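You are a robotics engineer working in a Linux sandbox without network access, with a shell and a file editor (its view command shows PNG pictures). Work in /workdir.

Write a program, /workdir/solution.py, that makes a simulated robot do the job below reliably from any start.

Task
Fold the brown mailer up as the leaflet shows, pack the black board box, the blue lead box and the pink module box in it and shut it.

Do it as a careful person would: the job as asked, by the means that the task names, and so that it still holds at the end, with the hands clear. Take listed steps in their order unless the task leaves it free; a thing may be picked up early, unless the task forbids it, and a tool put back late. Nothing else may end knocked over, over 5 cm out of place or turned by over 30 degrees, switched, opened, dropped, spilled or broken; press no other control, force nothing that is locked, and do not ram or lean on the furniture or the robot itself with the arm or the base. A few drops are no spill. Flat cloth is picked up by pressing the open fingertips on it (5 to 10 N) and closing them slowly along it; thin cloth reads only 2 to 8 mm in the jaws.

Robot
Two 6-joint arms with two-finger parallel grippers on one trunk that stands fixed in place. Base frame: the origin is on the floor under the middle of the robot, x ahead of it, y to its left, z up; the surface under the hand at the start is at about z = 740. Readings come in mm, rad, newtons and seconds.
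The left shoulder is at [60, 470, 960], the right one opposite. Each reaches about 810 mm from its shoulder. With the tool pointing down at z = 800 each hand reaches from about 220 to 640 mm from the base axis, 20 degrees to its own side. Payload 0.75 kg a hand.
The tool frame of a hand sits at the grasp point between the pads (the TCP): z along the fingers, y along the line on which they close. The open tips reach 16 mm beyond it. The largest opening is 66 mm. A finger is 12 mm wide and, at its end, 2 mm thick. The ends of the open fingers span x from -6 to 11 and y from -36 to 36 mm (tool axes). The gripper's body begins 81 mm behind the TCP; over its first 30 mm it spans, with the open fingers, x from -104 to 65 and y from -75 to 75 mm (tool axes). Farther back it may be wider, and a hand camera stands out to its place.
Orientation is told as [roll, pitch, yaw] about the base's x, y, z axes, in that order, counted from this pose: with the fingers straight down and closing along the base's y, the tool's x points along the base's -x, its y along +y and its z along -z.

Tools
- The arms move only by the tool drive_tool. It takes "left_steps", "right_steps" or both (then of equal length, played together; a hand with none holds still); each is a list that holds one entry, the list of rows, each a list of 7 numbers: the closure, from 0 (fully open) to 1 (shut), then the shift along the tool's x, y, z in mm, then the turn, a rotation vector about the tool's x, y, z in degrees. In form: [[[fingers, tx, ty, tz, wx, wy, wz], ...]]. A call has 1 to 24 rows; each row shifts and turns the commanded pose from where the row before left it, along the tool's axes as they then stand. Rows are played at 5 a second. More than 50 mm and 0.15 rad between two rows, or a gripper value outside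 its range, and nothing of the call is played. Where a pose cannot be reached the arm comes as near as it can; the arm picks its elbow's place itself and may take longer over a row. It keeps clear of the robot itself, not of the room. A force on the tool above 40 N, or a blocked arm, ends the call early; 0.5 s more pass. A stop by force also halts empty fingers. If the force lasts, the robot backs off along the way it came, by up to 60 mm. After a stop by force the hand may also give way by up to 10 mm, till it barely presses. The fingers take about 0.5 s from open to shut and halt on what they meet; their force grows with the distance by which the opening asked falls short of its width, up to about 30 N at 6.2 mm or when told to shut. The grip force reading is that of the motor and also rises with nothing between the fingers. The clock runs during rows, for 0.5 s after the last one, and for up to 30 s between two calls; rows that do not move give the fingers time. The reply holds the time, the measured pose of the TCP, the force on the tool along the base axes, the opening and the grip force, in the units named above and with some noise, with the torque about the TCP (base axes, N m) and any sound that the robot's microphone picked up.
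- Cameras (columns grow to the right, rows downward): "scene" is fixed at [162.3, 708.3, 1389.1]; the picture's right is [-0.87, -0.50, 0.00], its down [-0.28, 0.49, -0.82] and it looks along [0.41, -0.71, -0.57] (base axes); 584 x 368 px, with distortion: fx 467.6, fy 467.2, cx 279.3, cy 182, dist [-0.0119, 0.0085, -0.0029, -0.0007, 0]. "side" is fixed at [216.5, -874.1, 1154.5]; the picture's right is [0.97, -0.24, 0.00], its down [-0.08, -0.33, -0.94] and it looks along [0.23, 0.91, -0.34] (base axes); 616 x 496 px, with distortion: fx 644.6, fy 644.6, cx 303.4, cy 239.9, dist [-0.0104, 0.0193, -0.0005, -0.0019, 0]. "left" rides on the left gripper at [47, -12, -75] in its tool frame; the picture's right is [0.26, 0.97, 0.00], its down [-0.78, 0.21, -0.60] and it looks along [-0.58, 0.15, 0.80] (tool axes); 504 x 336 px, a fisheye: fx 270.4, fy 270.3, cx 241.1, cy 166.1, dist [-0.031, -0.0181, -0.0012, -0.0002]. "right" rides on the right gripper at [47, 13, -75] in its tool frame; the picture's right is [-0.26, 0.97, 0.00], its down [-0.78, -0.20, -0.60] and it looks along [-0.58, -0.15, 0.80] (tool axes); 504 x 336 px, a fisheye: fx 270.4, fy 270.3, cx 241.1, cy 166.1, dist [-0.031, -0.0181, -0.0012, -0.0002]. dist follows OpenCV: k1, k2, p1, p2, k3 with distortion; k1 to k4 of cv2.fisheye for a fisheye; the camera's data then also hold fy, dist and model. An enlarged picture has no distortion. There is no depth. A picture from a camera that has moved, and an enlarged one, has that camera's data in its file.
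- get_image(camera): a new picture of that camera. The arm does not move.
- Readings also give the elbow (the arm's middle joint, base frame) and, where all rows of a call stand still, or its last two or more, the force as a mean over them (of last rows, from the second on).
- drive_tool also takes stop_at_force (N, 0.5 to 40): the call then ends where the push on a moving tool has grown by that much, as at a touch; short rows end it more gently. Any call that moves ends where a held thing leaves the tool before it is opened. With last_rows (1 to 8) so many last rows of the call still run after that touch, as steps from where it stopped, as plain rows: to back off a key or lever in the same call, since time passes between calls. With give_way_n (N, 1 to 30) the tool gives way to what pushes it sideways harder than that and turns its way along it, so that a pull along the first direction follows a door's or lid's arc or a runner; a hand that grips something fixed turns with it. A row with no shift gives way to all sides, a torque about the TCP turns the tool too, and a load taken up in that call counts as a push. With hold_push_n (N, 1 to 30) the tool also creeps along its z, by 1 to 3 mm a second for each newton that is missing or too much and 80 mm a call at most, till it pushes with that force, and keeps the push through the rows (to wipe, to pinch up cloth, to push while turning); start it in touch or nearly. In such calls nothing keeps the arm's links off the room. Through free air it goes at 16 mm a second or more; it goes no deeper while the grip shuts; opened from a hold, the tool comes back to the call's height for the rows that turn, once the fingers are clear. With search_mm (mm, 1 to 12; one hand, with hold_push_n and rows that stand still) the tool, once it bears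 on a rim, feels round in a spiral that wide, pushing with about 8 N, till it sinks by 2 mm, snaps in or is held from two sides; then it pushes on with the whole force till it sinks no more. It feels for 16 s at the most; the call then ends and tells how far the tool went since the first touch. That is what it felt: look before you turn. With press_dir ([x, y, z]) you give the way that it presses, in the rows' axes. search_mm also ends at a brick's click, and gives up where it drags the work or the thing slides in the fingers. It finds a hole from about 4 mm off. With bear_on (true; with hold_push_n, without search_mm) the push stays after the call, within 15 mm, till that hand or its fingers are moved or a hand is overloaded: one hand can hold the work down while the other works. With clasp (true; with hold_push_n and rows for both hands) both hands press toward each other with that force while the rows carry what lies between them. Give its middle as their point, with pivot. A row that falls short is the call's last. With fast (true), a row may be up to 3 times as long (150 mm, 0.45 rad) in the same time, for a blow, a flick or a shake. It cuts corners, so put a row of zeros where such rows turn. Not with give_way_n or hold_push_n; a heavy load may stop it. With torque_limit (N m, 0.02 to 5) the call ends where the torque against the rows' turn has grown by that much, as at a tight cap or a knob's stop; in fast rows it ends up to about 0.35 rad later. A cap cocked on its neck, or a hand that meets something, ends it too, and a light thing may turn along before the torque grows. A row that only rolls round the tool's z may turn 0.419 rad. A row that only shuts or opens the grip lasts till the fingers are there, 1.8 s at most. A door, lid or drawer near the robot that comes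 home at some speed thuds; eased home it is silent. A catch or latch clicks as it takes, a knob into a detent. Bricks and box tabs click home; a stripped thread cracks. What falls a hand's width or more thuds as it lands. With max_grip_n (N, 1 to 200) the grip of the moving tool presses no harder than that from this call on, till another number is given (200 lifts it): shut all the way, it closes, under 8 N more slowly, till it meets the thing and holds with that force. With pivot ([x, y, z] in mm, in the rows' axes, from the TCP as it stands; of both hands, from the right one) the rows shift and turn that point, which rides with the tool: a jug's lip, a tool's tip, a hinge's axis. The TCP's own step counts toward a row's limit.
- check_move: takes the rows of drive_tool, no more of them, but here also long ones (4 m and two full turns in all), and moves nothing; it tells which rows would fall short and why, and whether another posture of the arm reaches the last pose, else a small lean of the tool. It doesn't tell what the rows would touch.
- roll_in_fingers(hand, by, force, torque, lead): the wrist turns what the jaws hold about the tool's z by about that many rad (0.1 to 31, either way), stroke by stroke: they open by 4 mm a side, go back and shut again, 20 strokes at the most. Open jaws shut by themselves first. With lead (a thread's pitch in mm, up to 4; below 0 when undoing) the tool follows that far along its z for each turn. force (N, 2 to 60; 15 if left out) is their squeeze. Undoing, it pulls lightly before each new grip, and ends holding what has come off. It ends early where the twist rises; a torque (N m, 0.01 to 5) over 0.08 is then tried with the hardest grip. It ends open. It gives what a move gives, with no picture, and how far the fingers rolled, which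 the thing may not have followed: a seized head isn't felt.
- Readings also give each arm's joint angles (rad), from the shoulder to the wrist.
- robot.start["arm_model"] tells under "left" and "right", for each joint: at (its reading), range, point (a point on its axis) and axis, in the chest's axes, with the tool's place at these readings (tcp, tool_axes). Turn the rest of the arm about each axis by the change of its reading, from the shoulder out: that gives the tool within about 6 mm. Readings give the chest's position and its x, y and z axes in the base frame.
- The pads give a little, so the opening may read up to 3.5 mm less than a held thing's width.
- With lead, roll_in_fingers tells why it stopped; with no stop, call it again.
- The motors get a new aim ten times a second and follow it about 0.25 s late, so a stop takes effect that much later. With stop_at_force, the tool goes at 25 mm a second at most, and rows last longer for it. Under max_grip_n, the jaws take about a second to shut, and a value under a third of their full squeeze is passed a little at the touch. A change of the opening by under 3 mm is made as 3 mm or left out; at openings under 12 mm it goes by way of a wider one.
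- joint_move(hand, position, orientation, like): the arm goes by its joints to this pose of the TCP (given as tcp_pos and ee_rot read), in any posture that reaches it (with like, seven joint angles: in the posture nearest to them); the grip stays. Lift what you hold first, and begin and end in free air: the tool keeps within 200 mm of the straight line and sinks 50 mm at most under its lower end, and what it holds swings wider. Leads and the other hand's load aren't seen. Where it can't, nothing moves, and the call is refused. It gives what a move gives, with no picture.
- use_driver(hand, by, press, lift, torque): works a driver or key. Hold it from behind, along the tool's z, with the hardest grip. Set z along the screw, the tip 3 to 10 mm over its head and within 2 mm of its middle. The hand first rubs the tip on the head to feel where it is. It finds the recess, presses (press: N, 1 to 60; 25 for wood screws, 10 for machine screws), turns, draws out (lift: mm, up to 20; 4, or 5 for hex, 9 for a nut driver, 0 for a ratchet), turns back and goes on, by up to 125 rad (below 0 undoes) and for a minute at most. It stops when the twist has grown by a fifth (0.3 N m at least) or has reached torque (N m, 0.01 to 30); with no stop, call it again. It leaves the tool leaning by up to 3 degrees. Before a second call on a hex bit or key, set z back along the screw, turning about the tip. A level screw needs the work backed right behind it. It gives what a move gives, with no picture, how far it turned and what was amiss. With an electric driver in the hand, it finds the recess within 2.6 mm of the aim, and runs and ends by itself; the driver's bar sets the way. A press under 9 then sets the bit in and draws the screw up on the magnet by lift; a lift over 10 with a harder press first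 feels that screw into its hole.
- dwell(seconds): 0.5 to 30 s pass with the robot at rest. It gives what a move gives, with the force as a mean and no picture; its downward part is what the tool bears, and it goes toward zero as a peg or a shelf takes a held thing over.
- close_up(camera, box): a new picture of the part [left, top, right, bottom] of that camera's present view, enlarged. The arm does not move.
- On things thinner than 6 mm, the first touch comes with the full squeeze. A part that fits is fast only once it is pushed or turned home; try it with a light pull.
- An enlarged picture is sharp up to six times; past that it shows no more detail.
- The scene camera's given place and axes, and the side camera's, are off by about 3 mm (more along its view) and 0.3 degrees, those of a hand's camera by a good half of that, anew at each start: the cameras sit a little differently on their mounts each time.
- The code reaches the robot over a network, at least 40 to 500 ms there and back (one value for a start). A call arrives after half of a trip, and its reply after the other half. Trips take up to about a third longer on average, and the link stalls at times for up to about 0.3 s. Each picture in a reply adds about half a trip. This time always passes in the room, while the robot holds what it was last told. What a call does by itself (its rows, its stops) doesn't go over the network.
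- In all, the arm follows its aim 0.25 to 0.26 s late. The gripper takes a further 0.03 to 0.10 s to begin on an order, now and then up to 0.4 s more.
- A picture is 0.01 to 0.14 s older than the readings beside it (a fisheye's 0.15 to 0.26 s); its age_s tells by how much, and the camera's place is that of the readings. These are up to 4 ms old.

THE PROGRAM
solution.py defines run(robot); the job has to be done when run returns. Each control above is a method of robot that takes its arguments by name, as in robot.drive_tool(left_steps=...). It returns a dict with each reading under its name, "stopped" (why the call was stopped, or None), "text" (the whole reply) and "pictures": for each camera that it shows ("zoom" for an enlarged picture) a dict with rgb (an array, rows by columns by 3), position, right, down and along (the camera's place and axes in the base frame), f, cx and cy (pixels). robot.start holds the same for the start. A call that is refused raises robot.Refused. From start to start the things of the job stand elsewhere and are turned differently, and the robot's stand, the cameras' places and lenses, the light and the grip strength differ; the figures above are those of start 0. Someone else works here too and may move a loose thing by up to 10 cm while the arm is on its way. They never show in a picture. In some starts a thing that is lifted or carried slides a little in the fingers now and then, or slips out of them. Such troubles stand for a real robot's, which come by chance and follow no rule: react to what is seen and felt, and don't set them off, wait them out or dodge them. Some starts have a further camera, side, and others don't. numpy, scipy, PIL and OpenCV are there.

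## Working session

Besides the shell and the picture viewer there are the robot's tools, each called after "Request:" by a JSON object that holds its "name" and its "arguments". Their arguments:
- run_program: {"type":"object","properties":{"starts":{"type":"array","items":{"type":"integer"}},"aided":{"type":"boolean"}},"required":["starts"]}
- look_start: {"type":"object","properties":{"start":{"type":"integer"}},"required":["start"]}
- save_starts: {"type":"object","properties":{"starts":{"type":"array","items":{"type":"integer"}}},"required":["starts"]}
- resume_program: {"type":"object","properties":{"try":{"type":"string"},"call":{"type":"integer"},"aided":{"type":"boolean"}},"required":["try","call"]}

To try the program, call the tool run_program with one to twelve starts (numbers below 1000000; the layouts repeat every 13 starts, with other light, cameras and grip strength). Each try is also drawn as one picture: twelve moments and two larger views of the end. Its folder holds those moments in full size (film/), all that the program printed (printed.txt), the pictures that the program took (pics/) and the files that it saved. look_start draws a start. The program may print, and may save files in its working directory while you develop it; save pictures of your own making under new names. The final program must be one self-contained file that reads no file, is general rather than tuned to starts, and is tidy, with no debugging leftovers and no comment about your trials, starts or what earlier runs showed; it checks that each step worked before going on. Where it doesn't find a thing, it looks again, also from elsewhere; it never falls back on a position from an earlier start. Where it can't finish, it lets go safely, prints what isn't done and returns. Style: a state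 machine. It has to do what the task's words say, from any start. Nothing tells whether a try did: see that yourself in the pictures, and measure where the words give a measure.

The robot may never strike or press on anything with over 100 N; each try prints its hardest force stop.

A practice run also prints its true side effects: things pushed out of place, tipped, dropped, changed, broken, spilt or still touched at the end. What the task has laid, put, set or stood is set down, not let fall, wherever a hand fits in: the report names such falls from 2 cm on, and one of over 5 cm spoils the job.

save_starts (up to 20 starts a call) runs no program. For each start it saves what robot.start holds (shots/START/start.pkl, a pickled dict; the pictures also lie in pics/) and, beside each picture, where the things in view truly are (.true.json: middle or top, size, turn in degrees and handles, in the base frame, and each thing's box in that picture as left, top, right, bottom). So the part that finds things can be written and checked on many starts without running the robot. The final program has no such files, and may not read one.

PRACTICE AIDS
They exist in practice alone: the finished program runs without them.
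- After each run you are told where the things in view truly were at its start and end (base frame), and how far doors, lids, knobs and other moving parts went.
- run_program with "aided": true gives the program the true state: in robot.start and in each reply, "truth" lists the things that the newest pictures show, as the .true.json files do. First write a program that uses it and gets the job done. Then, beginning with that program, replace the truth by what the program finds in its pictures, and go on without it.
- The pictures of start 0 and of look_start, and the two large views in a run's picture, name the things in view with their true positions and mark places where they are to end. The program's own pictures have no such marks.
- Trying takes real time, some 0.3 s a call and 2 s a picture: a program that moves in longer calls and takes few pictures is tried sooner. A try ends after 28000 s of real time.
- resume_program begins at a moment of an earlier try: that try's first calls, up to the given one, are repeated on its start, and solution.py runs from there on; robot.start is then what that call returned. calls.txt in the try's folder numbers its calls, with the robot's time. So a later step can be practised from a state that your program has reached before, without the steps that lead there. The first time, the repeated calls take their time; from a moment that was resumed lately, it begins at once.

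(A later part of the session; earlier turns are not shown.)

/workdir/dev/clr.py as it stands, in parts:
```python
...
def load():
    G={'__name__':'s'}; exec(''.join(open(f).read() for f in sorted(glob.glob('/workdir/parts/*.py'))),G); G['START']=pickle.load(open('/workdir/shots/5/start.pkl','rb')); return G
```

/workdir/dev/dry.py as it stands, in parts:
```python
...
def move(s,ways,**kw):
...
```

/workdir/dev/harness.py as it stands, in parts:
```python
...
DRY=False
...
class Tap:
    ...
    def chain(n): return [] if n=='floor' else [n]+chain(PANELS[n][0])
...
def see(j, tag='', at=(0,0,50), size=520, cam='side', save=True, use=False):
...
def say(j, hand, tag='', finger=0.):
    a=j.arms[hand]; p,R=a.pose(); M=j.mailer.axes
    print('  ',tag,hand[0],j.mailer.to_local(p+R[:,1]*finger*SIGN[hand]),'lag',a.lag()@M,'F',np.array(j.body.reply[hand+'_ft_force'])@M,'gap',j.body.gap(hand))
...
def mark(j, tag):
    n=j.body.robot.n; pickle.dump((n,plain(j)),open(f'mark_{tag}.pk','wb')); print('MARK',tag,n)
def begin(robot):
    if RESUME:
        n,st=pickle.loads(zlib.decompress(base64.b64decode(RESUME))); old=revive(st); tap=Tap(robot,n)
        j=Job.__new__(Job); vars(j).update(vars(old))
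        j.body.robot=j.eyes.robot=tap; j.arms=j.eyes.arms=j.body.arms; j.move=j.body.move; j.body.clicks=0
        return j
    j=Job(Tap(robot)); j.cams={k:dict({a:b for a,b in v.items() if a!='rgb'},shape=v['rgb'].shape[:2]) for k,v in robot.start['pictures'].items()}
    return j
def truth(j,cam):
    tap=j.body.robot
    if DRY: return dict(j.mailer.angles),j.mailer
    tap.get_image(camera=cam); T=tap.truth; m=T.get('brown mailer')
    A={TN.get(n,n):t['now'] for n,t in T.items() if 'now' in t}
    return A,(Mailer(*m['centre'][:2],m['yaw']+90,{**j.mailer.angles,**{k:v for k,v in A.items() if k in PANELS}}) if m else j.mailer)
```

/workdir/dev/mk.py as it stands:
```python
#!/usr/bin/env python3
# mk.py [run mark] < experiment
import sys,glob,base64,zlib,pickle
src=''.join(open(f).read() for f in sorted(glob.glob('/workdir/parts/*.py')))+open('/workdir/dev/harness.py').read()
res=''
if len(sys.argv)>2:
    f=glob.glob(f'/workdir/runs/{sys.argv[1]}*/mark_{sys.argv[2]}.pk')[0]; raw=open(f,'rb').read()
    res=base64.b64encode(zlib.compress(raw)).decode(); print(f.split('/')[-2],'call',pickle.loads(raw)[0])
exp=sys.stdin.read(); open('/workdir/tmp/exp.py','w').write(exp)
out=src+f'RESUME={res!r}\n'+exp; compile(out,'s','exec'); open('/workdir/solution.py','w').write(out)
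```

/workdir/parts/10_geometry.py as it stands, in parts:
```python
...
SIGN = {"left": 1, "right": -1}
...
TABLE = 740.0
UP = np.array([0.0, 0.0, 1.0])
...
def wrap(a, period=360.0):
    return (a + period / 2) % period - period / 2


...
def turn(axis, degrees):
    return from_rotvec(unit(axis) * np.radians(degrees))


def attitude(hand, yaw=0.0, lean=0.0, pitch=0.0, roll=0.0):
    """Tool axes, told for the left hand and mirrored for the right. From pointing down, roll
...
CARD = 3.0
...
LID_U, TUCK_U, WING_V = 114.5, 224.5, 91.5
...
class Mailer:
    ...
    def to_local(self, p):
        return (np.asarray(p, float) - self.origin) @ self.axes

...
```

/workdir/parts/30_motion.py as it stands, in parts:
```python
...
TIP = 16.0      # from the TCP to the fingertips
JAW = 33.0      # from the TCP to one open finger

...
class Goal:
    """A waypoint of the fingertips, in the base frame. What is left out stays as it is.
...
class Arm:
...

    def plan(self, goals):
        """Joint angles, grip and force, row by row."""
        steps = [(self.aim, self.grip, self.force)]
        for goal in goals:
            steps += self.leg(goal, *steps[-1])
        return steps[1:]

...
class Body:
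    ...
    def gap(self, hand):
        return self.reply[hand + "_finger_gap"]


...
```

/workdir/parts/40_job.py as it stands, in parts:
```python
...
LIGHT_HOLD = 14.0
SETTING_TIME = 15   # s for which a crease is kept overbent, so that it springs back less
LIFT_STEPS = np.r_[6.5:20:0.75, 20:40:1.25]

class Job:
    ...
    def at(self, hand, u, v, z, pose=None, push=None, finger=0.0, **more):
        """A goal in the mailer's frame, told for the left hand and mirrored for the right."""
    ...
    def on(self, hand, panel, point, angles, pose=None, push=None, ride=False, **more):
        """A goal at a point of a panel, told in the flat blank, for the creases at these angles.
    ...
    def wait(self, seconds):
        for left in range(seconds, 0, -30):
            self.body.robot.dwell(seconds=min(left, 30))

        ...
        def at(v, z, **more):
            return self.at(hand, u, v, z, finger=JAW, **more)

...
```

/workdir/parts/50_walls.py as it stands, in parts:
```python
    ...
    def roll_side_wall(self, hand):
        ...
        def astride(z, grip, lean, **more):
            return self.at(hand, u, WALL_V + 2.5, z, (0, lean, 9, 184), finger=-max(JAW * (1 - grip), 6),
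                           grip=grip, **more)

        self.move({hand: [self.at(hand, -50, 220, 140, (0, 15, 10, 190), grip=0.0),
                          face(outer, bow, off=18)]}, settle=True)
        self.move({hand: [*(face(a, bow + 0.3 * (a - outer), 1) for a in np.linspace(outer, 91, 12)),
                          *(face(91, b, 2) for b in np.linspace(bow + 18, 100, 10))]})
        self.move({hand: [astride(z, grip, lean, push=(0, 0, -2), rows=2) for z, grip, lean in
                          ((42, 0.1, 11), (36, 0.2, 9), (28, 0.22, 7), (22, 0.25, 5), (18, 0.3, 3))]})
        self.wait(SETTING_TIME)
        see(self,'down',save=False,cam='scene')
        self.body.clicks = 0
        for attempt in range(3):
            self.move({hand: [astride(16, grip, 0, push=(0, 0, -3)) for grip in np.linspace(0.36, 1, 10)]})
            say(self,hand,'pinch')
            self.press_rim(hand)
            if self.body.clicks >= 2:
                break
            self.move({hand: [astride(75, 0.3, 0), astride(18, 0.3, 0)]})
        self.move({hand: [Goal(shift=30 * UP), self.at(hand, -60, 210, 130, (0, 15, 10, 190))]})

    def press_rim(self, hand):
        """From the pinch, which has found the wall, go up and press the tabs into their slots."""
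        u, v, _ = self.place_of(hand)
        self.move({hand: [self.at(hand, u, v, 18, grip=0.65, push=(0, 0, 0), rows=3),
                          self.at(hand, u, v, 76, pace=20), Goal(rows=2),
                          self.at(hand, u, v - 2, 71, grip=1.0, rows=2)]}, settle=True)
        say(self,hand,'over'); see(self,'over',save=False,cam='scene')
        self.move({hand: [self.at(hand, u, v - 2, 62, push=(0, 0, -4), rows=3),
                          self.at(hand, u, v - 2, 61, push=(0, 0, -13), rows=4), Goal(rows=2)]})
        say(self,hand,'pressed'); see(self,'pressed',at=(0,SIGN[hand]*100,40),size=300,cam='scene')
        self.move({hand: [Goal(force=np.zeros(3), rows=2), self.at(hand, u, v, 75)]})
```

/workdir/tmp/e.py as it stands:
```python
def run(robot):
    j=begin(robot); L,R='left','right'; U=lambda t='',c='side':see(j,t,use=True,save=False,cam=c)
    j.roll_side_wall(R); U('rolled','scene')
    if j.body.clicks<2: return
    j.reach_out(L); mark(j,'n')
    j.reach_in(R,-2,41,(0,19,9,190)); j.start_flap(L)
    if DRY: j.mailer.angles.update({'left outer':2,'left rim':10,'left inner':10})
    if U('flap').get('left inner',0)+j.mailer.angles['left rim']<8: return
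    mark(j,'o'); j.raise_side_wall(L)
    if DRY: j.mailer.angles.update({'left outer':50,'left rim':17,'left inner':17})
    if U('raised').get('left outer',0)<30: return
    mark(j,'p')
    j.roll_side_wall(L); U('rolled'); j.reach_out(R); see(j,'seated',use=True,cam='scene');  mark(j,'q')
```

Request:
{"name": "resume_program", "arguments": {"try": "041_start5", "call": 216, "aided": true}}

```text
start 5: the program ran to its end; ended at 745 s after 83 calls; force stops 0; side effects: none; picture: runs/045_start5/film.png
truly, at the start (base frame, mm): brown mailer middle [322.0, 14.0, 741.0], turned -84.0 degrees; black board box middle [491.0, -435.0, 749.0], turned 21.0 degrees; brown mailer inside top [326.0, 15.0, 743.0], turned -84.0 degrees; blue lead box middle [567.0, 263.0, 750.0], turned -77.0 degrees; pink module box middle [413.0, -306.0, 757.0], turned 126.0 degrees; brown mailer back wall middle [407.0, 23.0, 741.0], turned to -0.0 degrees (shut 90.0, open 0.0); brown mailer left outer wall middle [308.0, 146.0, 741.0], turned to -0.0 degrees (shut 90.0, open 0.0); brown mailer left back ear middle [393.0, 147.0, 741.0], turned to 0.0 degrees (shut 90.0, open 0.0); brown mailer right inner wall middle [342.0, -181.0, 741.0], turned to 0.0 degrees (shut 90.0, open 0.0); brown mailer right wall top middle [339.0, -150.0, 741.0], turned to 0.0 degrees (shut 90.0, open 0.0); brown mailer front wall middle [237.0, 6.0, 741.0], turned to 0.0 degrees (shut 90.0, open 0.0); brown mailer left wall top middle [305.0, 178.0, 741.0], turned to 0.0 degrees (shut 90.0, open 0.0); brown mailer right outer wall middle [335.0, -118.0, 741.0], turned to -0.0 degrees (shut 90.0, open 0.0); brown mailer left front ear middle [225.0, 130.0, 741.0], turned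 to -0.0 degrees (shut 90.0, open 0.0); brown mailer lid middle [490.0, 32.0, 741.0], turned to -0.0 degrees (shut 90.0, open 0.0); brown mailer right back ear middle [418.0, -101.0, 741.0], turned to 0.0 degrees (shut 90.0, open 0.0)
truly, at the end (base frame, mm): brown mailer middle [404.0, -21.0, 741.0], turned -88.0 degrees; black board box middle [491.0, -435.0, 749.0], turned 21.0 degrees; brown mailer inside top [408.0, -21.0, 743.0], turned -88.0 degrees; blue lead box middle [567.0, 263.0, 750.0], turned -77.0 degrees; pink module box middle [446.0, -354.0, 757.0], turned 144.0 degrees; brown mailer left wall top middle [401.0, 79.0, 799.0], turned to 92.7 degrees (shut 90.0, open 0.0); brown mailer right lid wing middle [463.0, -132.0, 855.0], turned to 2.6 degrees (shut 90.0, open 0.0); brown mailer left lid wing middle [455.0, 94.0, 855.0], turned to 0.2 degrees (shut 90.0, open 0.0); brown mailer right wall top middle [408.0, -121.0, 800.0], turned to 84.3 degrees (shut 90.0, open 0.0); brown mailer left front ear middle [369.0, 78.0, 769.0], turned to 89.5 degrees (shut 90.0, open 0.0); brown mailer right front ear middle [376.0, -122.0, 769.0], turned to 89.5 degrees (shut 90.0, open 0.0); brown mailer left outer wall middle [400.0, 82.0, 771.0], turned to 89.5 degrees (shut 90.0, open 0.0); brown mailer left inner wall middle [401.0, 75.0, 771.0], turned to 86.5 degrees (shut 90.0, open 0.0); brown mailer right outer wall middle [408.0, -124.0, 771.0], turned to 89.5 degrees (shut 90.0, open 0.0); brown mailer right inner wall middle [408.0, -117.0, 772.0], turned to 94.9 degrees (shut 90.0, open 0.0); brown mailer left back ear middle [433.0, 80.0, 769.0], turned to 89.5 degrees (shut 90.0, open 0.0)
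truly, parts that move: brown mailer back wall turns from 90 (shut) to 0 (open) degrees: -0 at the start, -0 to 89.3 on the way, 89.3 at the end; brown mailer left outer wall turns from 90 (shut) to 0 (open) degrees: -0 at the start, -0 to 90.4 on the way, 89.5 at the end; brown mailer left back ear turns from 90 (shut) to 0 (open) degrees: 0 at the start, 0 to 90 on the way, 89.5 at the end; brown mailer right inner wall turns from 90 (shut) to 0 (open) degrees: 0 at the start, 0 to 110 on the way, 94.9 at the end; brown mailer right wall top turns from 90 (shut) to 0 (open) degrees: 0 at the start, 0 to 97.4 on the way, 84.3 at the end; brown mailer front wall turns from 90 (shut) to 0 (open) degrees: 0 at the start, 0 to 89.3 on the way, 89.3 at the end; brown mailer left wall top turns from 90 (shut) to 0 (open) degrees: 0 at the start, 0 to 98.8 on the way, 92.7 at the end; brown mailer right outer wall turns from 90 (shut) to 0 (open) degrees: -0 at the start, -0 to 90.4 on the way, 89.5 at the end
(400.0, -22.0, 741.0, 2.0, 0) back=87 front=88 LBE=88 LFE=94 lid=3 RBE=90 RFE=90 RI=41 RO=89 RR=97 RW=3
   pinch r [  -6.4 -100.7   18.9] lag [ 3.2 -1.   2.8] F [2.1 2.2 1.3] gap 8.9
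   over r [ -6.7 -98.1  70.2] lag [-0.4  0.6 -0.8] F [ 2.2  1.6 -1.4] gap 0.0
T  over (400.0, -21.0, 741.0, 2.0, 0) back=87 front=88 LBE=88 LFE=94 RBE=90 RFE=90 RI=109 RO=90 RR=70 RW=3
   pressed r [ -7.4 -98.   63.8] lag [-1.1  0.7  2.8] F [-1.5 -2.3 24.1] gap 0.0
T 0 pressed (400.0, -21.0, 741.0, 2.0, 0) back=87 front=88 LBE=88 LFE=94 RBE=90 RFE=90 RI=109 RO=90 RR=69 RW=3
   pinch r [  -7.2 -100.    13.2] lag [ 2.4 -0.3 -2.8] F [ 3.   3.5 -0.5] gap 8.9
   over r [ -7.3 -97.3  72.7] lag [-0.   0.7  1.7] F [-0.4 -0.7 -1.9] gap 0.0
T  over (400.0, -21.0, 741.0, 2.0, 0) back=87 front=88 LBE=88 LFE=94 lid=3 RBE=90 RFE=90 RI=102 RO=90 RR=77 RW=3
   ! 238 ['heard: click, click']
   pressed r [-12.  -92.6  54.7] lag [-4.8  5.4 -6.3] F [ 0.6  2.5 10.4] gap 0.0
T 1 pressed (400.0, -21.0, 741.0, 2.0, 0) back=88 front=88 LBE=88 LFE=94 lid=3 RBE=90 RFE=90 RI=96 RO=90 RR=84 RW=3
T  rolled (400.0, -21.0, 741.0, 2.0, 0) back=88 front=88 LBE=88 LFE=94 lid=3 RFE=90 RI=95 RO=87 RR=83
MARK n 245
   met 1.4 l [ -2.  221.9   1.6] lag [-1.3 -3.   1.8] F [-2.3  9.8  7.6] gap 66.0
T  flap (403.0, -22.0, 741.0, 2.0, 0) back=88 front=88 LFE=94 LI=11 LR=4 RBE=90 RFE=90 RI=95 RO=90 RR=84
MARK o 263
T 2 over (403.0, -22.0, 741.0, 2.0, 0) back=88 front=89 LI=27 LO=90 LR=55 lid=3 RBE=90 RFE=90 RI=95 RO=90 RR=84
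T  raised (403.0, -22.0, 741.0, 2.0, 0) back=88 front=89 LI=14 LO=51 LR=30 lid=3 RBE=90 RFE=90 RI=95 RO=90 RR=84 RW=3
MARK p 275
T  down (403.0, -22.0, 741.0, 2.0, 0) back=89 front=89 LBE=90 LFE=92 LI=39 LO=90 LR=99 RBE=90 RFE=90 RI=95 RO=90 RR=84
   pinch l [-8.9 98.  19.3] lag [ 0.7 -1.7  3.2] F [ 0.9 -0.   1.6] gap 8.6
   ! 286 ['heard: click, click']
   over l [-10.2  95.3  71.8] lag [-1.4 -0.7  0.8] F [ 2.9 -3.6 -0.6] gap 0.0
T  over (403.0, -22.0, 741.0, 2.0, 0) back=89 front=89 LBE=90 LFE=90 LI=99 LO=90 LR=80 RBE=90 RFE=90 RI=95 RO=90 RR=84
   pressed l [-11.3  94.2  63.1] lag [-2.4 -1.8  2.1] F [-0.1  3.  19. ] gap 0.0
T 3 pressed (403.0, -22.0, 741.0, 2.0, 0) back=90 front=89 LBE=90 LFE=90 LI=86 LO=90 LR=94 RBE=90 RFE=90 RI=95 RO=90 RR=84
T  rolled (403.0, -22.0, 741.0, 2.0, 0) back=89 front=89 LFE=90 LI=86 LO=89 LR=91 lid=3 RBE=90 RFE=90 RI=95 RO=90 RR=84 RW=3
T 4 seated (404.0, -21.0, 741.0, 2.0, 0) back=90 front=91 LBE=90 LFE=90 LI=86 LO=90 LR=93 RFE=90 RI=95 RO=90 RR=84 RW=3
MARK q 299
```

```bash
cd /workdir; python3 - <<'E'
p='parts/50_walls.py'; s=open(p).read()
s=s[:s.index("        self.body.clicks = 0")]+'''        self.body.clicks = 0
        for attempt in range(3):
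            self.move({hand: [astride(23, grip, 0, push=(0, 0, 0)) for grip in np.linspace(0.36, 1, 10)]},
                      max_grip_n=200)
            say(self,hand,'pinch')
            self.move({hand: [Goal(rows=3), astride(10, 1, 0, push=(0, 0, -11), rows=12), Goal(rows=3)]},
                      max_grip_n=8)
            say(self,hand,'slid'); see(self,'slid',save=False,cam='scene')
            self.move({hand: [Goal(force=np.zeros(3), rows=2), Goal(grip=0.6, rows=3),
                              astride(23, 0.6, 0, pace=8)]}, max_grip_n=200)
            if self.body.clicks >= 2:
                break
        self.move({hand: [Goal(shift=60 * UP, pace=15), self.at(hand, -60, 210, 130, (0, 15, 10, 190))]})

    def seat_side_wall(self, hand):
        """Press on the rim with the flank of the fingers, so that the tabs go right home."""
        def over(z, **more):
            return self.at(hand, -5, 86, z, (0, 50, 4, -70), grip=1.0, **more)

        self.move({hand: [self.at(hand, -40, 190, 120, (0, 30, 0, -30)), over(84)]}, settle=True)
        self.move({hand: [over(66, pace=5), over(61, push=(0, 0, -9), rows=5), Goal(rows=3)]})
        say(self,hand,'seat')
        self.move({hand: [over(66, push=(0, 0, 0), rows=3), over(88, pace=10),
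                          self.at(hand, -60, 210, 130, (0, 20))]})
'''
open(p,'w').write(s)
E
sed -i "s/j.roll_side_wall(R); U('rolled','scene')/j.roll_side_wall(R); j.seat_side_wall(R); U('rolled','scene')/; s/j.roll_side_wall(L); U('rolled')/j.roll_side_wall(L); j.seat_side_wall(L); U('rolled')/" tmp/e.py
python3 dev/mk.py 041 l < tmp/e.py; python3 dev/dry.py | tail -1
```

```text
041_start5 call 216
dry ok
```

Request:
{"name": "resume_program", "arguments": {"try": "041_start5", "call": 216, "aided": true}}

```text
start 5: the program ran to its end; ended at 768 s after 76 calls; force stops 0; side effects: none; picture: runs/046_start5/film.png
truly, at the start (base frame, mm): brown mailer middle [322.0, 14.0, 741.0], turned -84.0 degrees; black board box middle [491.0, -435.0, 749.0], turned 21.0 degrees; brown mailer inside top [326.0, 15.0, 743.0], turned -84.0 degrees; blue lead box middle [567.0, 263.0, 750.0], turned -77.0 degrees; pink module box middle [413.0, -306.0, 757.0], turned 126.0 degrees; brown mailer back wall middle [407.0, 23.0, 741.0], turned to -0.0 degrees (shut 90.0, open 0.0); brown mailer left outer wall middle [308.0, 146.0, 741.0], turned to -0.0 degrees (shut 90.0, open 0.0); brown mailer left back ear middle [393.0, 147.0, 741.0], turned to 0.0 degrees (shut 90.0, open 0.0); brown mailer right inner wall middle [342.0, -181.0, 741.0], turned to 0.0 degrees (shut 90.0, open 0.0); brown mailer right wall top middle [339.0, -150.0, 741.0], turned to 0.0 degrees (shut 90.0, open 0.0); brown mailer front wall middle [237.0, 6.0, 741.0], turned to 0.0 degrees (shut 90.0, open 0.0); brown mailer left wall top middle [305.0, 178.0, 741.0], turned to 0.0 degrees (shut 90.0, open 0.0); brown mailer right outer wall middle [335.0, -118.0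, 741.0], turned to -0.0 degrees (shut 90.0, open 0.0); brown mailer left front ear middle [225.0, 130.0, 741.0], turned to -0.0 degrees (shut 90.0, open 0.0); brown mailer lid middle [490.0, 32.0, 741.0], turned to -0.0 degrees (shut 90.0, open 0.0); brown mailer right back ear middle [418.0, -101.0, 741.0], turned to 0.0 degrees (shut 90.0, open 0.0)
truly, at the end (base frame, mm): brown mailer middle [401.0, -24.0, 741.0], turned -88.0 degrees; black board box middle [491.0, -435.0, 749.0], turned 21.0 degrees; brown mailer inside top [405.0, -24.0, 743.0], turned -88.0 degrees; blue lead box middle [567.0, 263.0, 750.0], turned -77.0 degrees; pink module box middle [446.0, -354.0, 757.0], turned 144.0 degrees; brown mailer left wall top middle [397.0, 76.0, 799.0], turned to 92.7 degrees (shut 90.0, open 0.0); brown mailer left lid wing middle [451.0, 91.0, 855.0], turned to 0.2 degrees (shut 90.0, open 0.0); brown mailer right lid wing middle [460.0, -135.0, 855.0], turned to 2.5 degrees (shut 90.0, open 0.0); brown mailer right wall top middle [405.0, -124.0, 799.0], turned to 92.5 degrees (shut 90.0, open 0.0); brown mailer left front ear middle [365.0, 75.0, 769.0], turned to 89.5 degrees (shut 90.0, open 0.0); brown mailer left outer wall middle [397.0, 79.0, 771.0], turned to 89.5 degrees (shut 90.0, open 0.0); brown mailer right front ear middle [373.0, -125.0, 769.0], turned to 89.5 degrees (shut 90.0, open 0.0); brown mailer left inner wall middle [397.0, 72.0, 771.0], turned to 86.6 degrees (shut 90.0, open 0.0); brown mailer right outer wall middle [405.0, -128.0, 771.0], turned to 89.5 degrees (shut 90.0, open 0.0); brown mailer right inner wall middle [405.0, -120.0, 771.0], turned to 86.8 degrees (shut 90.0, open 0.0); brown mailer left back ear middle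 [429.0, 77.0, 769.0], turned to 89.5 degrees (shut 90.0, open 0.0)
truly, parts that move: brown mailer back wall turns from 90 (shut) to 0 (open) degrees: -0 at the start, -0 to 89.4 on the way, 89.4 at the end; brown mailer left outer wall turns from 90 (shut) to 0 (open) degrees: -0 at the start, -0 to 90.5 on the way, 89.5 at the end; brown mailer left back ear turns from 90 (shut) to 0 (open) degrees: 0 at the start, 0 to 90 on the way, 89.5 at the end; brown mailer right inner wall turns from 90 (shut) to 0 (open) degrees: 0 at the start, 0 to 109.8 on the way, 86.8 at the end; brown mailer right wall top turns from 90 (shut) to 0 (open) degrees: 0 at the start, 0 to 97.2 on the way, 92.5 at the end; brown mailer front wall turns from 90 (shut) to 0 (open) degrees: 0 at the start, 0 to 89.4 on the way, 89.4 at the end; brown mailer left wall top turns from 90 (shut) to 0 (open) degrees: 0 at the start, 0 to 98.9 on the way, 92.7 at the end; brown mailer right outer wall turns from 90 (shut) to 0 (open) degrees: -0 at the start, -0 to 90.4 on the way, 89.5 at the end
T  down (400.0, -22.0, 741.0, 2.0, 0) back=87 front=88 LBE=88 LFE=94 lid=3 RBE=89 RFE=89 RI=41 RO=88 RR=97 RW=3
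   pinch r [  -6.2 -100.6   26.1] lag [ 3.4 -0.8  3. ] F [ 0.9  2.8 -1.4] gap 8.6
   ! 224 ['heard: click, click']
   slid r [  -7.7 -100.3    8. ] lag [ 1.9 -0.6 -2.1] F [2.1 3.9 9.1] gap 10.1
T  slid (400.0, -21.0, 741.0, 2.0, 0) back=88 front=88 LBE=88 LFE=94 RBE=90 RFE=90 RI=99 RO=90 RR=82
   seat r [ -5.1 -85.3  64.5] lag [-0.1  0.7  3.5] F [-4.  -2.5 19.5] gap 0.0
T  rolled (400.0, -21.0, 741.0, 2.0, 0) back=88 front=88 LBE=88 LFE=94 lid=3 RFE=90 RI=87 RO=89 RR=91
MARK n 237
   met 2.0 l [ -1.5 220.1   2.5] lag [-0.9 -4.8  2.1] F [-1.5 10.5  7.1] gap 66.0
T  flap (401.0, -24.0, 741.0, 2.0, 0) back=88 front=88 LBE=88 LI=9 LR=10 RBE=90 RFE=90 RI=87 RO=90 RR=93
MARK o 256
T 0 over (401.0, -24.0, 741.0, 2.0, 0) back=88 front=88 LI=20 LO=90 LR=61 lid=3 RBE=90 RFE=90 RI=87 RO=90 RR=93
T  raised (401.0, -24.0, 741.0, 2.0, 0) back=88 front=88 LI=9 LO=52 LR=34 lid=3 RBE=90 RFE=90 RI=87 RO=90 RR=93 RW=3
MARK p 267
T  down (400.0, -24.0, 741.0, 3.0, 0) back=88 front=89 LBE=89 LFE=89 LI=43 LO=89 LR=98 RBE=90 RFE=90 RI=87 RO=90 RR=93
   pinch l [-10.2  98.   22. ] lag [-0.6 -1.7 -1.1] F [ 1.3 -3.8 -3.7] gap 8.4
   ! 277 ['heard: click, click']
   slid l [-11.5  97.4   7. ] lag [-1.9 -2.3 -3.1] F [ 1.9 -2.5  9.5] gap 9.6
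T  slid (400.0, -24.0, 741.0, 2.0, 0) back=88 front=89 LBE=90 LFE=90 LI=99 LO=90 LR=82 RBE=90 RFE=90 RI=87 RO=90 RR=93
   seat l [-5.3 84.  67.4] lag [-0.3 -2.   6.4] F [-4.9  5.6 20.5] gap 0.0
T  rolled (400.0, -25.0, 741.0, 2.0, 0) back=89 front=89 LFE=90 LI=87 LO=88 LR=92 lid=3 RBE=90 RFE=90 RI=87 RO=90 RR=92
T 1 seated (401.0, -24.0, 741.0, 2.0, 0) back=91 front=90 LBE=90 LFE=90 LI=87 LO=90 LR=93 RFE=90 RI=87 RO=90 RR=92
MARK q 292
```

View /workdir/tmp/leaf.png

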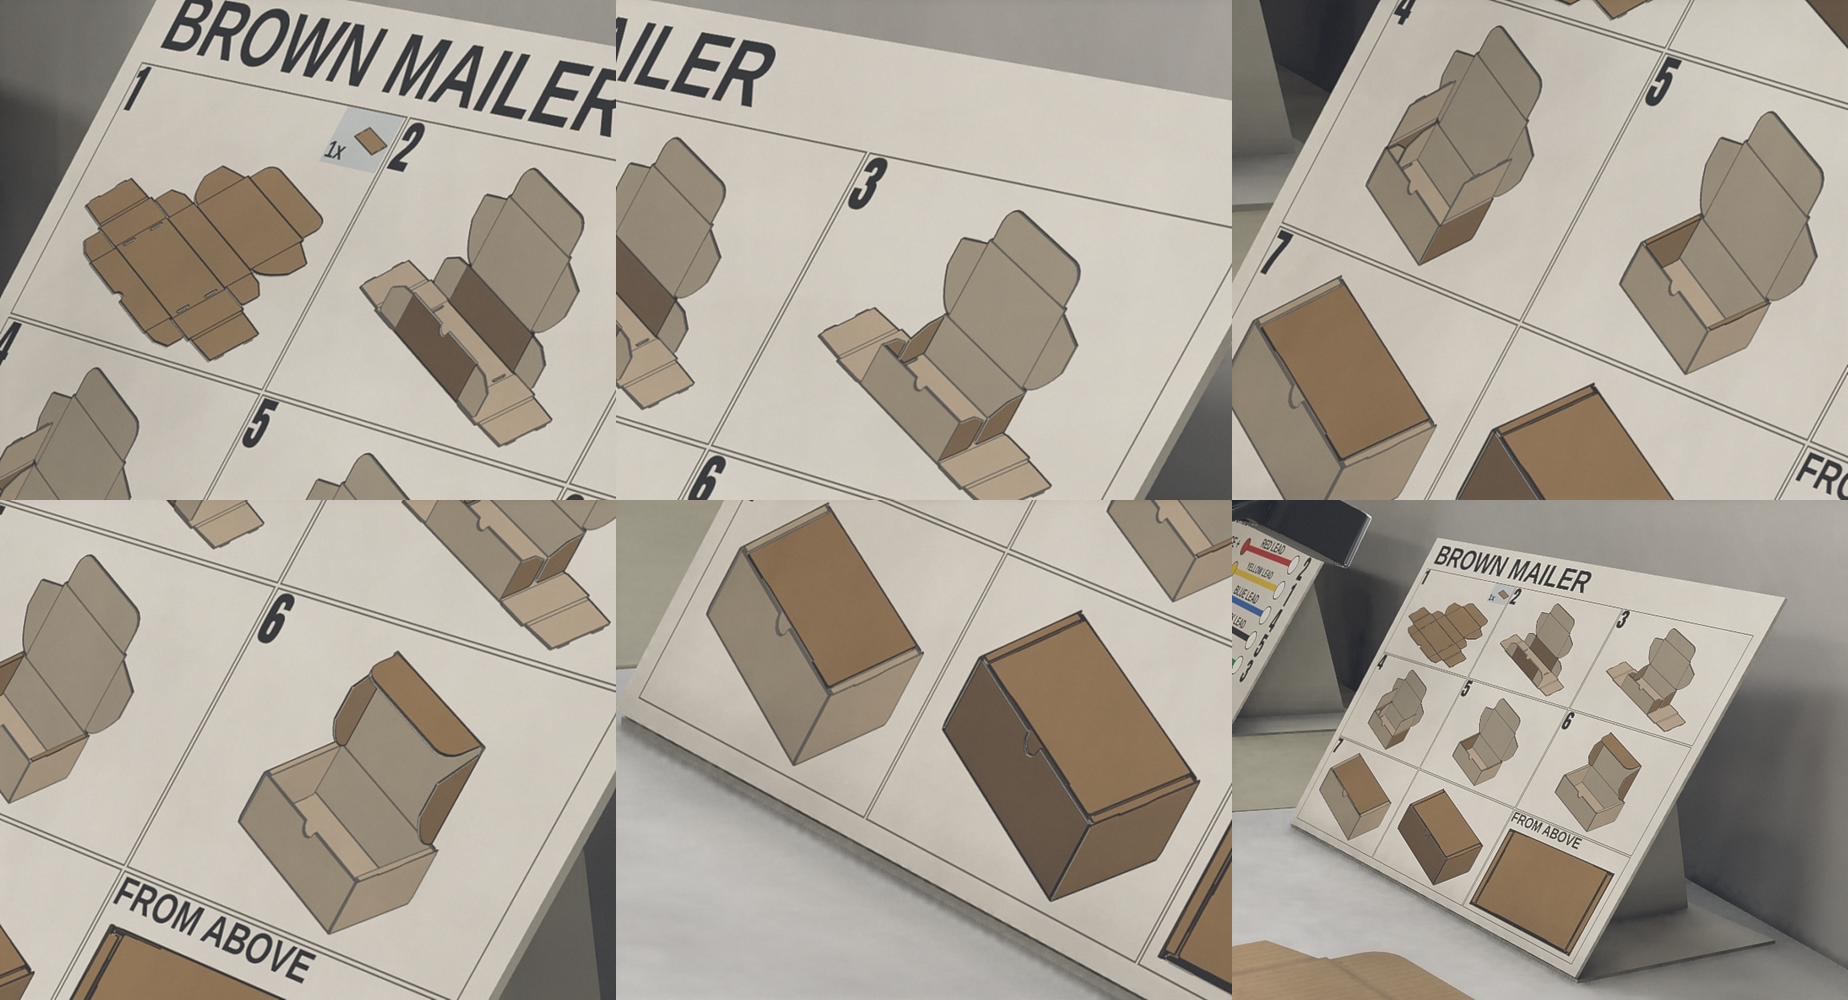

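```bash
cd /workdir; ls shots | tr '\n' ' '; ls shots/0 shots/0/pics; python3 - <<'E'
import json,glob
for s in range(13):
    T={}
    for f in glob.glob(f'shots/{s}/pics/*.true.json'):
        d=json.load(open(f)); d=d if isinstance(d,list) else d.get('things',d)
        for t in d: T[t['name']]=t
    if s==0: print([ {k:v for k,v in t.items() if k!='box'} for n,t in T.items() if 'mailer' not in n])
    print(s,'side' if glob.glob(f'shots/{s}/pics/*side.png') else '    ',' '.join(f"{n.split()[0]}({t['centre'][0]:.0f},{t['centre'][1]:.0f},{t['yaw']:.0f}|{'x'.join(str(round(x)) for x in t['size'])})" for n,t in sorted(T.items()) if 'mailer' not in n))
E
```

```text
0 1 10 11 12 2 3 4 5 6 7 8 9 shots/0:
pics
start.pkl

shots/0/pics:
000_left.json
000_left.png
000_left.true.json
000_right.json
000_right.png
000_right.true.json
000_scene.json
000_scene.png
000_scene.true.json
000_side.json
000_side.png
000_side.true.json
[{'name': 'black board box', 'centre': [497.0, -342.0, 749.0], 'size': [74.0, 50.0, 19.0], 'yaw': -174.0, 'tilt': 0, 'foot_top_z': [740.0, 759.0]}, {'name': 'blue lead box', 'centre': [441.0, 276.0, 750.0], 'size': [80.0, 46.0, 21.0], 'yaw': 47.0, 'tilt': 0, 'foot_top_z': [740.0, 761.0]}, {'name': 'pink module box', 'centre': [647.0, -234.0, 757.0], 'size': [56.0, 42.0, 34.0], 'yaw': -85.0, 'tilt': 0, 'foot_top_z': [740.0, 774.0]}]
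0 side black(497,-342,-174|74x50x19) blue(441,276,47|80x46x21) pink(647,-234,-85|56x42x34)
1 side black(588,-415,-79|74x50x19) blue(612,226,164|80x46x21) pink(500,-314,-111|56x42x34)
2 side black(342,-472,70|74x50x19) blue(451,279,-8|80x46x21) pink(538,-341,-135|56x42x34)
3 side black(348,-380,141|74x50x19) blue(452,225,-5|80x46x21) pink(465,-290,-82|56x42x34)
4 side black(574,-363,-156|74x50x19) blue(557,314,-136|80x46x21) pink(446,-351,108|56x42x34)
5 side black(491,-435,21|74x50x19) blue(567,263,-77|80x46x21) pink(413,-306,126|56x42x34)
6 side black(514,-387,-41|74x50x19) blue(586,242,13|80x46x21) pink(663,-162,-165|56x42x34)
7 side black(668,-170,-155|74x50x19) blue(407,272,-6|80x46x21) pink(327,-406,159|56x42x34)
8 side black(362,-307,-28|74x50x19) blue(461,249,-11|80x46x21) pink(526,-339,49|56x42x34)
9 side black(659,-226,-8|74x50x19) blue(543,303,-94|80x46x21) pink(414,-323,179|56x42x34)
10 side black(637,-208,85|74x50x19) blue(385,238,-59|80x46x21) pink(414,-385,-52|56x42x34)
11 side black(487,-369,12|74x50x19) blue(419,238,-33|80x46x21) pink(591,-288,110|56x42x34)
12 side black(290,-478,-31|74x50x19) blue(525,289,37|80x46x21) pink(280,-291,112|56x42x34)
```

View /workdir/tmp/scenes.png

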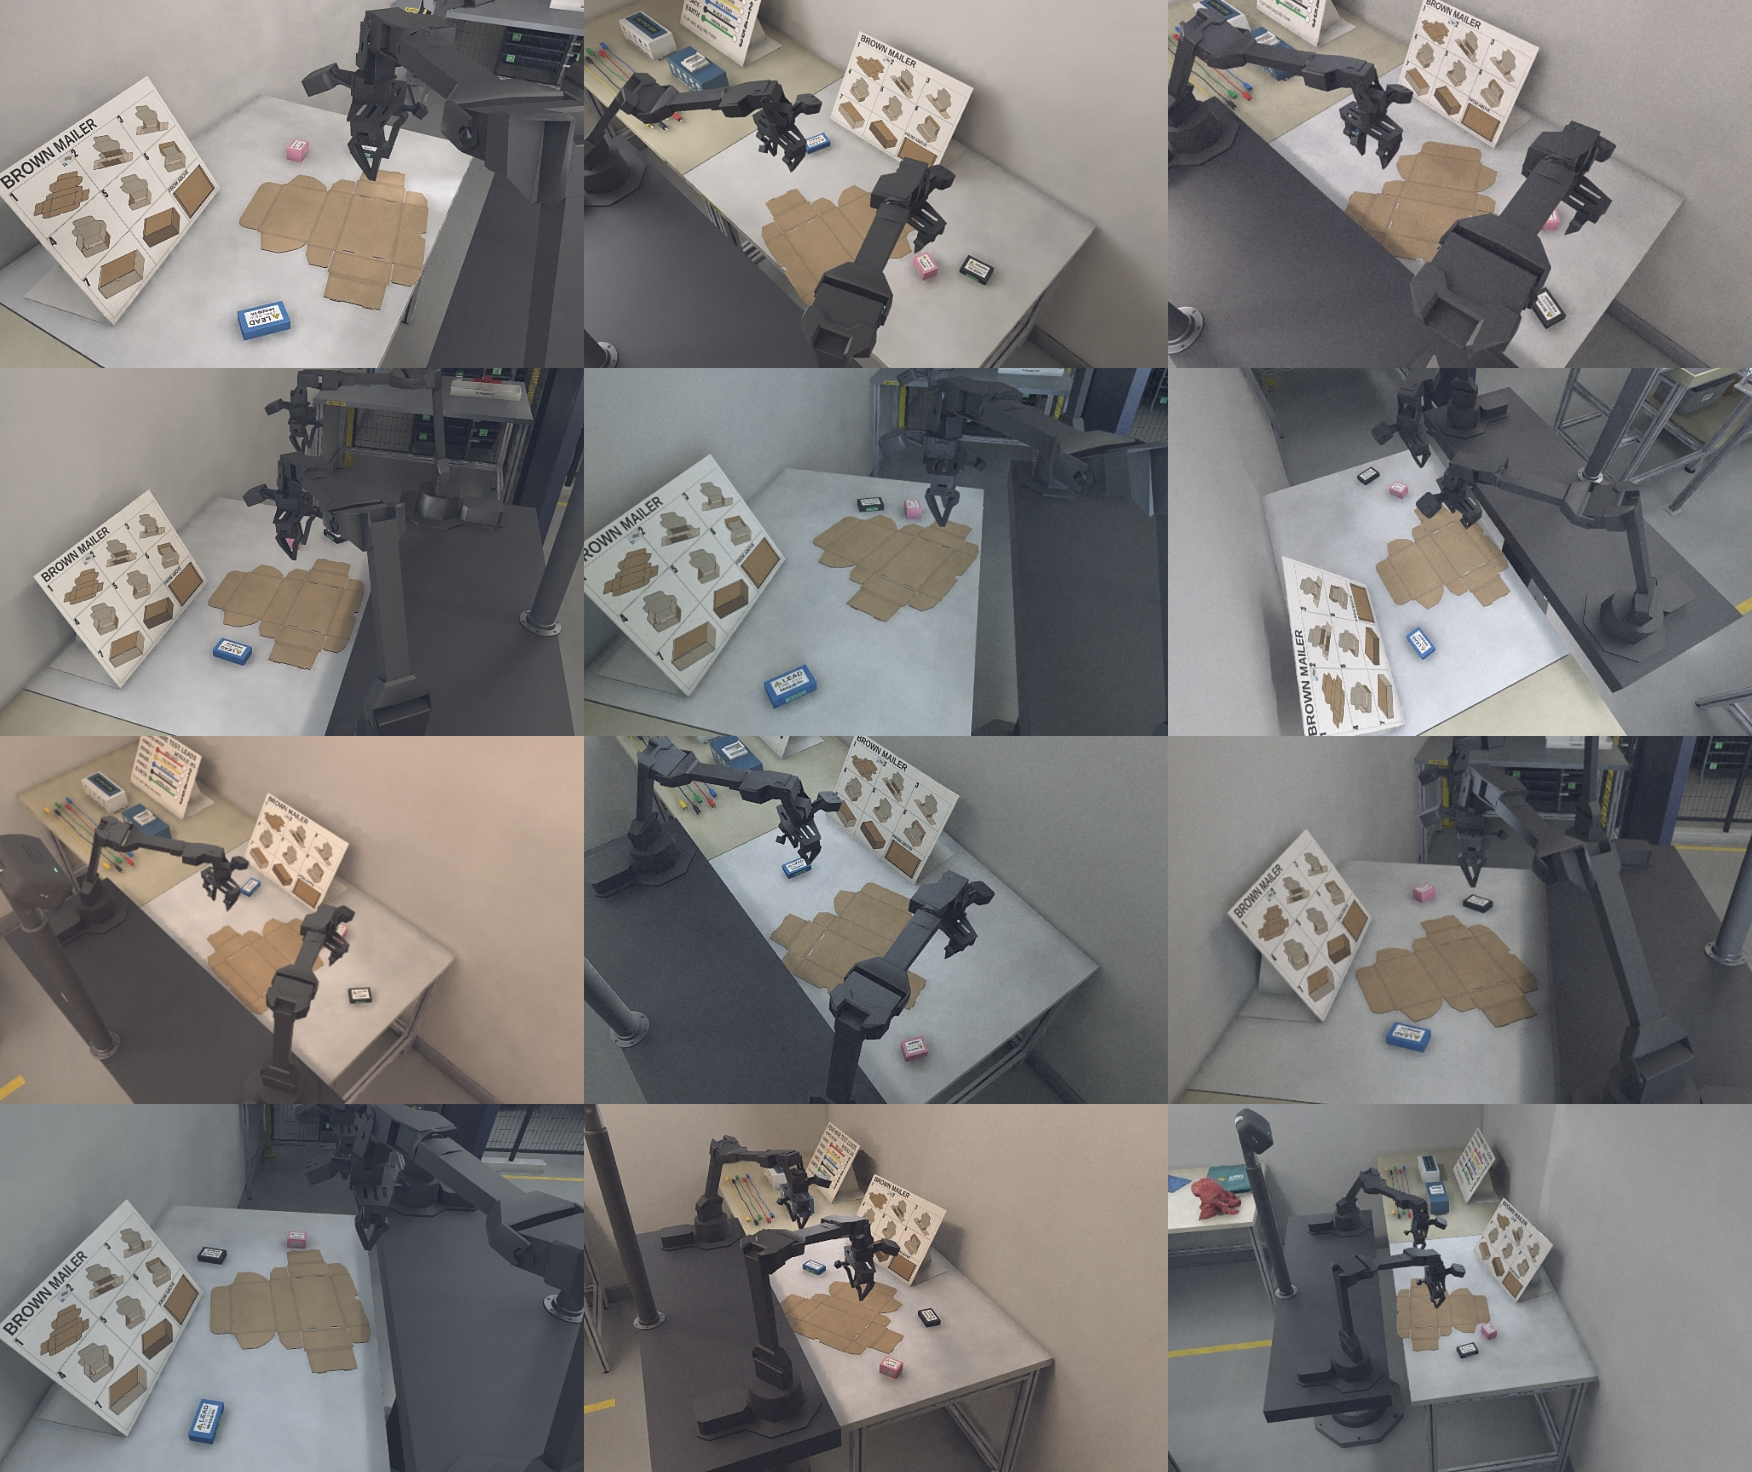

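```bash
cd /workdir; cat > parts/60_pack.py <<'E'

    # ------------------------------------------------------------ packing

    def over_box(self, hand):
        return self.at(hand, -50, 230, 130)

    def grasp_of(self, hand, item):
        """The best way for a hand to take an item across its width: (margin, pitch, heading)."""
        arm, options = self.arms[hand], []
        for heading in (item.heading, item.heading + 180):
            for pitch in (8, 14, 20):
                axes = turn(UP, heading) @ attitude(hand, 0, 0, pitch, 180)
                options.append((arm.spare_reach(item.centre + 60 * UP, axes) - pitch / 2, pitch, heading))
        return max(options)

    def pick(self, hand, item):
        _, pitch, heading = self.grasp_of(hand, item)
        axes = turn(UP, heading) @ attitude(hand, 0, 0, pitch, 180)
        point = item.centre + turn(UP, heading) @ [-GRIP_OFFSET, 0, 0]
        point[2] = TABLE + item.grip_height
        self.move({hand: [Goal(point + 100 * UP, axes, grip=0.0),
                          Goal(point + (item.size[2] + 5) * UP)]}, settle=True)
        self.move({hand: [Goal(point, pace=8)]}, settle=True)
        self.move({hand: [Goal(grip=1.0, rows=7)]}, max_grip_n=18)
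        say(self,hand,'picked')
        self.move({hand: [Goal(shift=20 * UP, pace=8), Goal(shift=85 * UP)]}, carrying=True)
        return pitch

    def put(self, hand, item, pitch, v):
        def at(z, **more):
            return self.at(hand, MIDDLE_U - GRIP_OFFSET, SIGN[hand] * v, z + item.grip_height,
                           (0, 0, pitch, 180), **more)

        via = self.over_box(hand)
        via.axes = at(0).axes
        self.move({hand: [via, at(80), at(30, pace=15)]}, settle=True, carrying=True)
        self.move({hand: [at(CARD + 3, pace=8)]}, settle=True, carrying=True)
        self.move({hand: [at(CARD - 1, pace=2), Goal(rows=1)]})
        say(self,hand,'put'); see(self,'put',at=(0,0,30),size=300,cam='scene')
        self.move({hand: [Goal(grip=1 - (self.body.gap(hand) + 8) / 66, rows=4),
                          at(30, pace=8), at(85)]}, max_grip_n=200)

    def spread(self, hand):
        """Open the fingers between the two outer boxes, to make room for the third."""
        def at(z, **more):
            return self.at(hand, MIDDLE_U - 2, SIGN[hand] * 1.5, z, (0, 0, 12, 180), **more)

        self.move({hand: [at(85, grip=1.0), at(32)]}, settle=True)
        self.move({hand: [at(8, pace=8)]}, settle=True)
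        self.move({hand: [at(8, grip=grip) for grip in np.linspace(0.9, 0.39, 10)]
                   + [Goal(rows=2), Goal(grip=0.7, rows=2), at(85, pace=20)]})

    # ------------------------------------------------------------ lid

    def hold_contents(self, hand):
        """Pin the mailer through the box in its middle."""
        pose = (0, 20, 22, 195)
        self.move({hand: [self.at(hand, -60, 210, 130, (0, 15, 10, 190), grip=1.0),
                          self.at(hand, -30, 20, 110, pose), self.at(hand, -8, 5, 52)]}, settle=True)
        self.move({hand: [self.at(hand, -8, 5, 38, pace=6), Goal(force=-LIGHT_HOLD * UP, rows=2)]})

    def leave_contents(self, hand):
        self.move({hand: [Goal(force=np.zeros(3), rows=2), Goal(shift=10 * UP, pace=5),
                          self.at(hand, -35, 20, 95), self.at(hand, -70, 210, 130, (0, 15, 10, 190)),
                          self.at(hand, -60, 220, 140, (0, 20))]})

    def fold_wing(self, hand):
        """Sweep a wing round with the shut fingertips, coming from the side."""
        start = self.mailer.angles[hand + " wing"]

        def face(a, reach=39, off=0, push=0.0, **more):
            point = (LID_U + 55, WING_V + reach, np.interp(a, [0, 70, 110], [-7, -3, -3]) - off)
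            goal = self.on(hand, "wing", point, {"wing": a}, None, (0, 0, push), grip=1.0, **more)
            goal.axes = self.mailer.axes @ attitude(hand, np.interp(a, [0, 150], [-12, 12]), 80, 0, -90)
            return goal

        self.move({hand: [face(start, 100, 16), face(start, 39, 16)]}, settle=True)
        self.move({hand: [face(a, push=np.interp(a - start, [0, 18], [0.3, 1.3]))
                          for a in np.linspace(start, 152, 28)]})
        self.wait(SETTING_TIME); see(self,'wing',size=400,at=(0,0,100),cam='scene')
        self.mailer.angles[hand + " wing"] = 90
        self.move({hand: [*(face(a) for a in range(140, 79, -10)), face(80, off=70)]})

    def by_tuck(self, lid, tuck, depth=12, down=0.0, **more):
        """The right hand's goal while it holds the side of the tuck flap."""
        goal = self.on("right", "tuck", (TUCK_U + 22, 88.5 - depth, CARD / 2),
                       {"lid": lid, "tuck": tuck}, (0, 90, 0, 0), ride=True, **more)
        goal.force = -down * UP
        return goal

    def tuck_in(self):
        lid = self.mailer.angles["lid"]
        self.move({"right": [self.by_tuck(lid, 0, -35, grip=0.55)]}, settle=True)
        self.move({"right": [self.by_tuck(lid, 0, pace=10)]}, settle=True)
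        self.move({"right": [Goal(grip=1.0, rows=4), self.by_tuck(lid, 0, down=3, rows=2)]})
        say(self,'right','tuck'); see(self,'gripped',size=400,at=(0,0,100))
        self.move({"right": [self.by_tuck(lid + t / 10, t, down=3) for t in range(4, 101, 4)]})
        say(self,'right','tuck'); see(self,'bent',size=400,at=(0,0,100))
        self.move({"right": [self.by_tuck(a, np.interp(a, [15, 50], [100, 118]), down=3)
                             for a in np.arange(lid + 13, 56, 3)]})
        say(self,'right','tuck'); see(self,'55',size=400,at=(0,0,100))
        self.move({"right": [self.by_tuck(a, 118, down=2) for a in np.arange(56, 69, 2)]})
        say(self,'right','tuck'); see(self,'68',size=400,at=(0,0,100))
E
python3 - <<'E'
p='/workdir/parts/40_job.py'; s=open(p).read()
s=s.replace('''LIFT_STEPS =''','''MIDDLE_U = 4.0      # the middle of the room that the tuck flap leaves
GRIP_OFFSET = 6.0   # a box is held this far off its middle, to keep the hand from the lid
LIFT_STEPS =''')
open(p,'w').write(s)
p='/workdir/parts/10_geometry.py'; s=open(p).read()
s=s.rstrip('\n')+'''


# ---------------------------------------------------------------- the boxes to pack

SIZES = {"black": (74.0, 50.0, 19.0), "blue": (80.0, 46.0, 21.0), "pink": (56.0, 42.0, 34.0)}


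class Item:
    """A box that lies flat; heading is that of its long side."""

    def __init__(self, name, x, y, heading, size=None, floor=TABLE):
        self.name, self.heading, self.size = name, heading, size or SIZES[name]
        self.centre = np.array([x, y, floor + self.size[2] / 2])
        self.grip_height = max(5.0, self.size[2] - 16)
'''
open(p,'w').write(s)
p='/workdir/parts/30_motion.py'; s=open(p).read()
s=s.replace('''    def plan(self, goals):''','''    def spare_reach(self, tip, axes):
        """By how many mm the wrist stays inside its reach at this pose."""
        wrist = tip - WRIST * axes[:, 2]
        return REACH - np.linalg.norm(wrist - self.kin.chain(self.q)[2][1])

    def plan(self, goals):''').replace('''JAW = 33.0''','''WRIST = 216.0   # from the fingertips back to the wrist
REACH = 604.0   # from the shoulder to the wrist, at the most
JAW = 33.0''')
open(p,'w').write(s)
E
cat >> dev/harness.py <<'E'
def titem(j,name,cam='scene'):
    if DRY: return Item(name,*{'black':(491,-435,21),'blue':(567,263,-77),'pink':(446,-354,144)}[name])
    for c in (cam,'side'):
        j.body.robot.get_image(camera=c)
        for n,t in j.body.robot.truth.items():
            if n.startswith(name): return Item(name,*t['centre'][:2],t['yaw'])
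def items(j,cam='scene'):
    if DRY: return
    see(j,cam=cam,save=False,use=True)
    print('  items',*[f"{n.split()[0]} {j.mailer.to_local(t['centre'])} {wrap(t['yaw']-j.mailer.heading,180):.0f} t{t['tilt']}" for n,t in j.body.robot.truth.items() if 'mailer' not in n])
E
cat > tmp/e.py <<'E'
def run(robot):
    j=begin(robot); L,R='left','right'; U=lambda t='',c='side':see(j,t,use=True,save=False,cam=c)
    for name,h,v in (('black',R,-40),('blue',L,42),('pink',R,1.5)):
        it=titem(j,name); j.put(h,it,j.pick(h,it),v)
        if name=='blue': j.spread(h)
        j.move({h:[j.over_box(h)]}); items(j)
    mark(j,'r')
    j.hold_contents(L); j.fold_wing(R); j.leave_contents(L); U()
    j.move({R:[j.at(R,-60,230,150,(0,20))]})
    j.hold_contents(R); j.fold_wing(L); j.leave_contents(R); U(); mark(j,'s')
    j.tuck_in(); mark(j,'t')
E
python3 dev/mk.py 046 q < tmp/e.py; python3 dev/dry.py | cut -c1-190
```

```text
046_start5 call 292
run:5>spread:1094 jump 14 lBODY-tuck[1-1/4 5] lBODY-lid[2-3/4 5]
run:5>spread:1095 lBODY-lid[0-2/3 6]
run:5>spread:1096 lBODY-lid[0-16/18 5] lBODY-tuck[17-17/18 5]
run:6 jump 15
run:8>fold_wing:1123 lim 5
run:10>hold_contents:1106 rBODY-RW[0-4/5 5]
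run:10>fold_wing:1123 rBODY-RW[0-22/23 5]
run:10>fold_wing:1124 rBODY-RW[0-27/28 5]
run:10>fold_wing:1128 rBODY-RW[0-9/10 5]
run:10>leave_contents:1109 rBODY-RW[0-3/42 5]
run:11>tuck_in:1141 r-tuck[0-5/6 13]
DRY FAIL Trouble('the place [439. -99. 927.] is out of reach') [('run', 11), ('tuck_in', 1143), ('plan', 526), ('leg', 549)]
```

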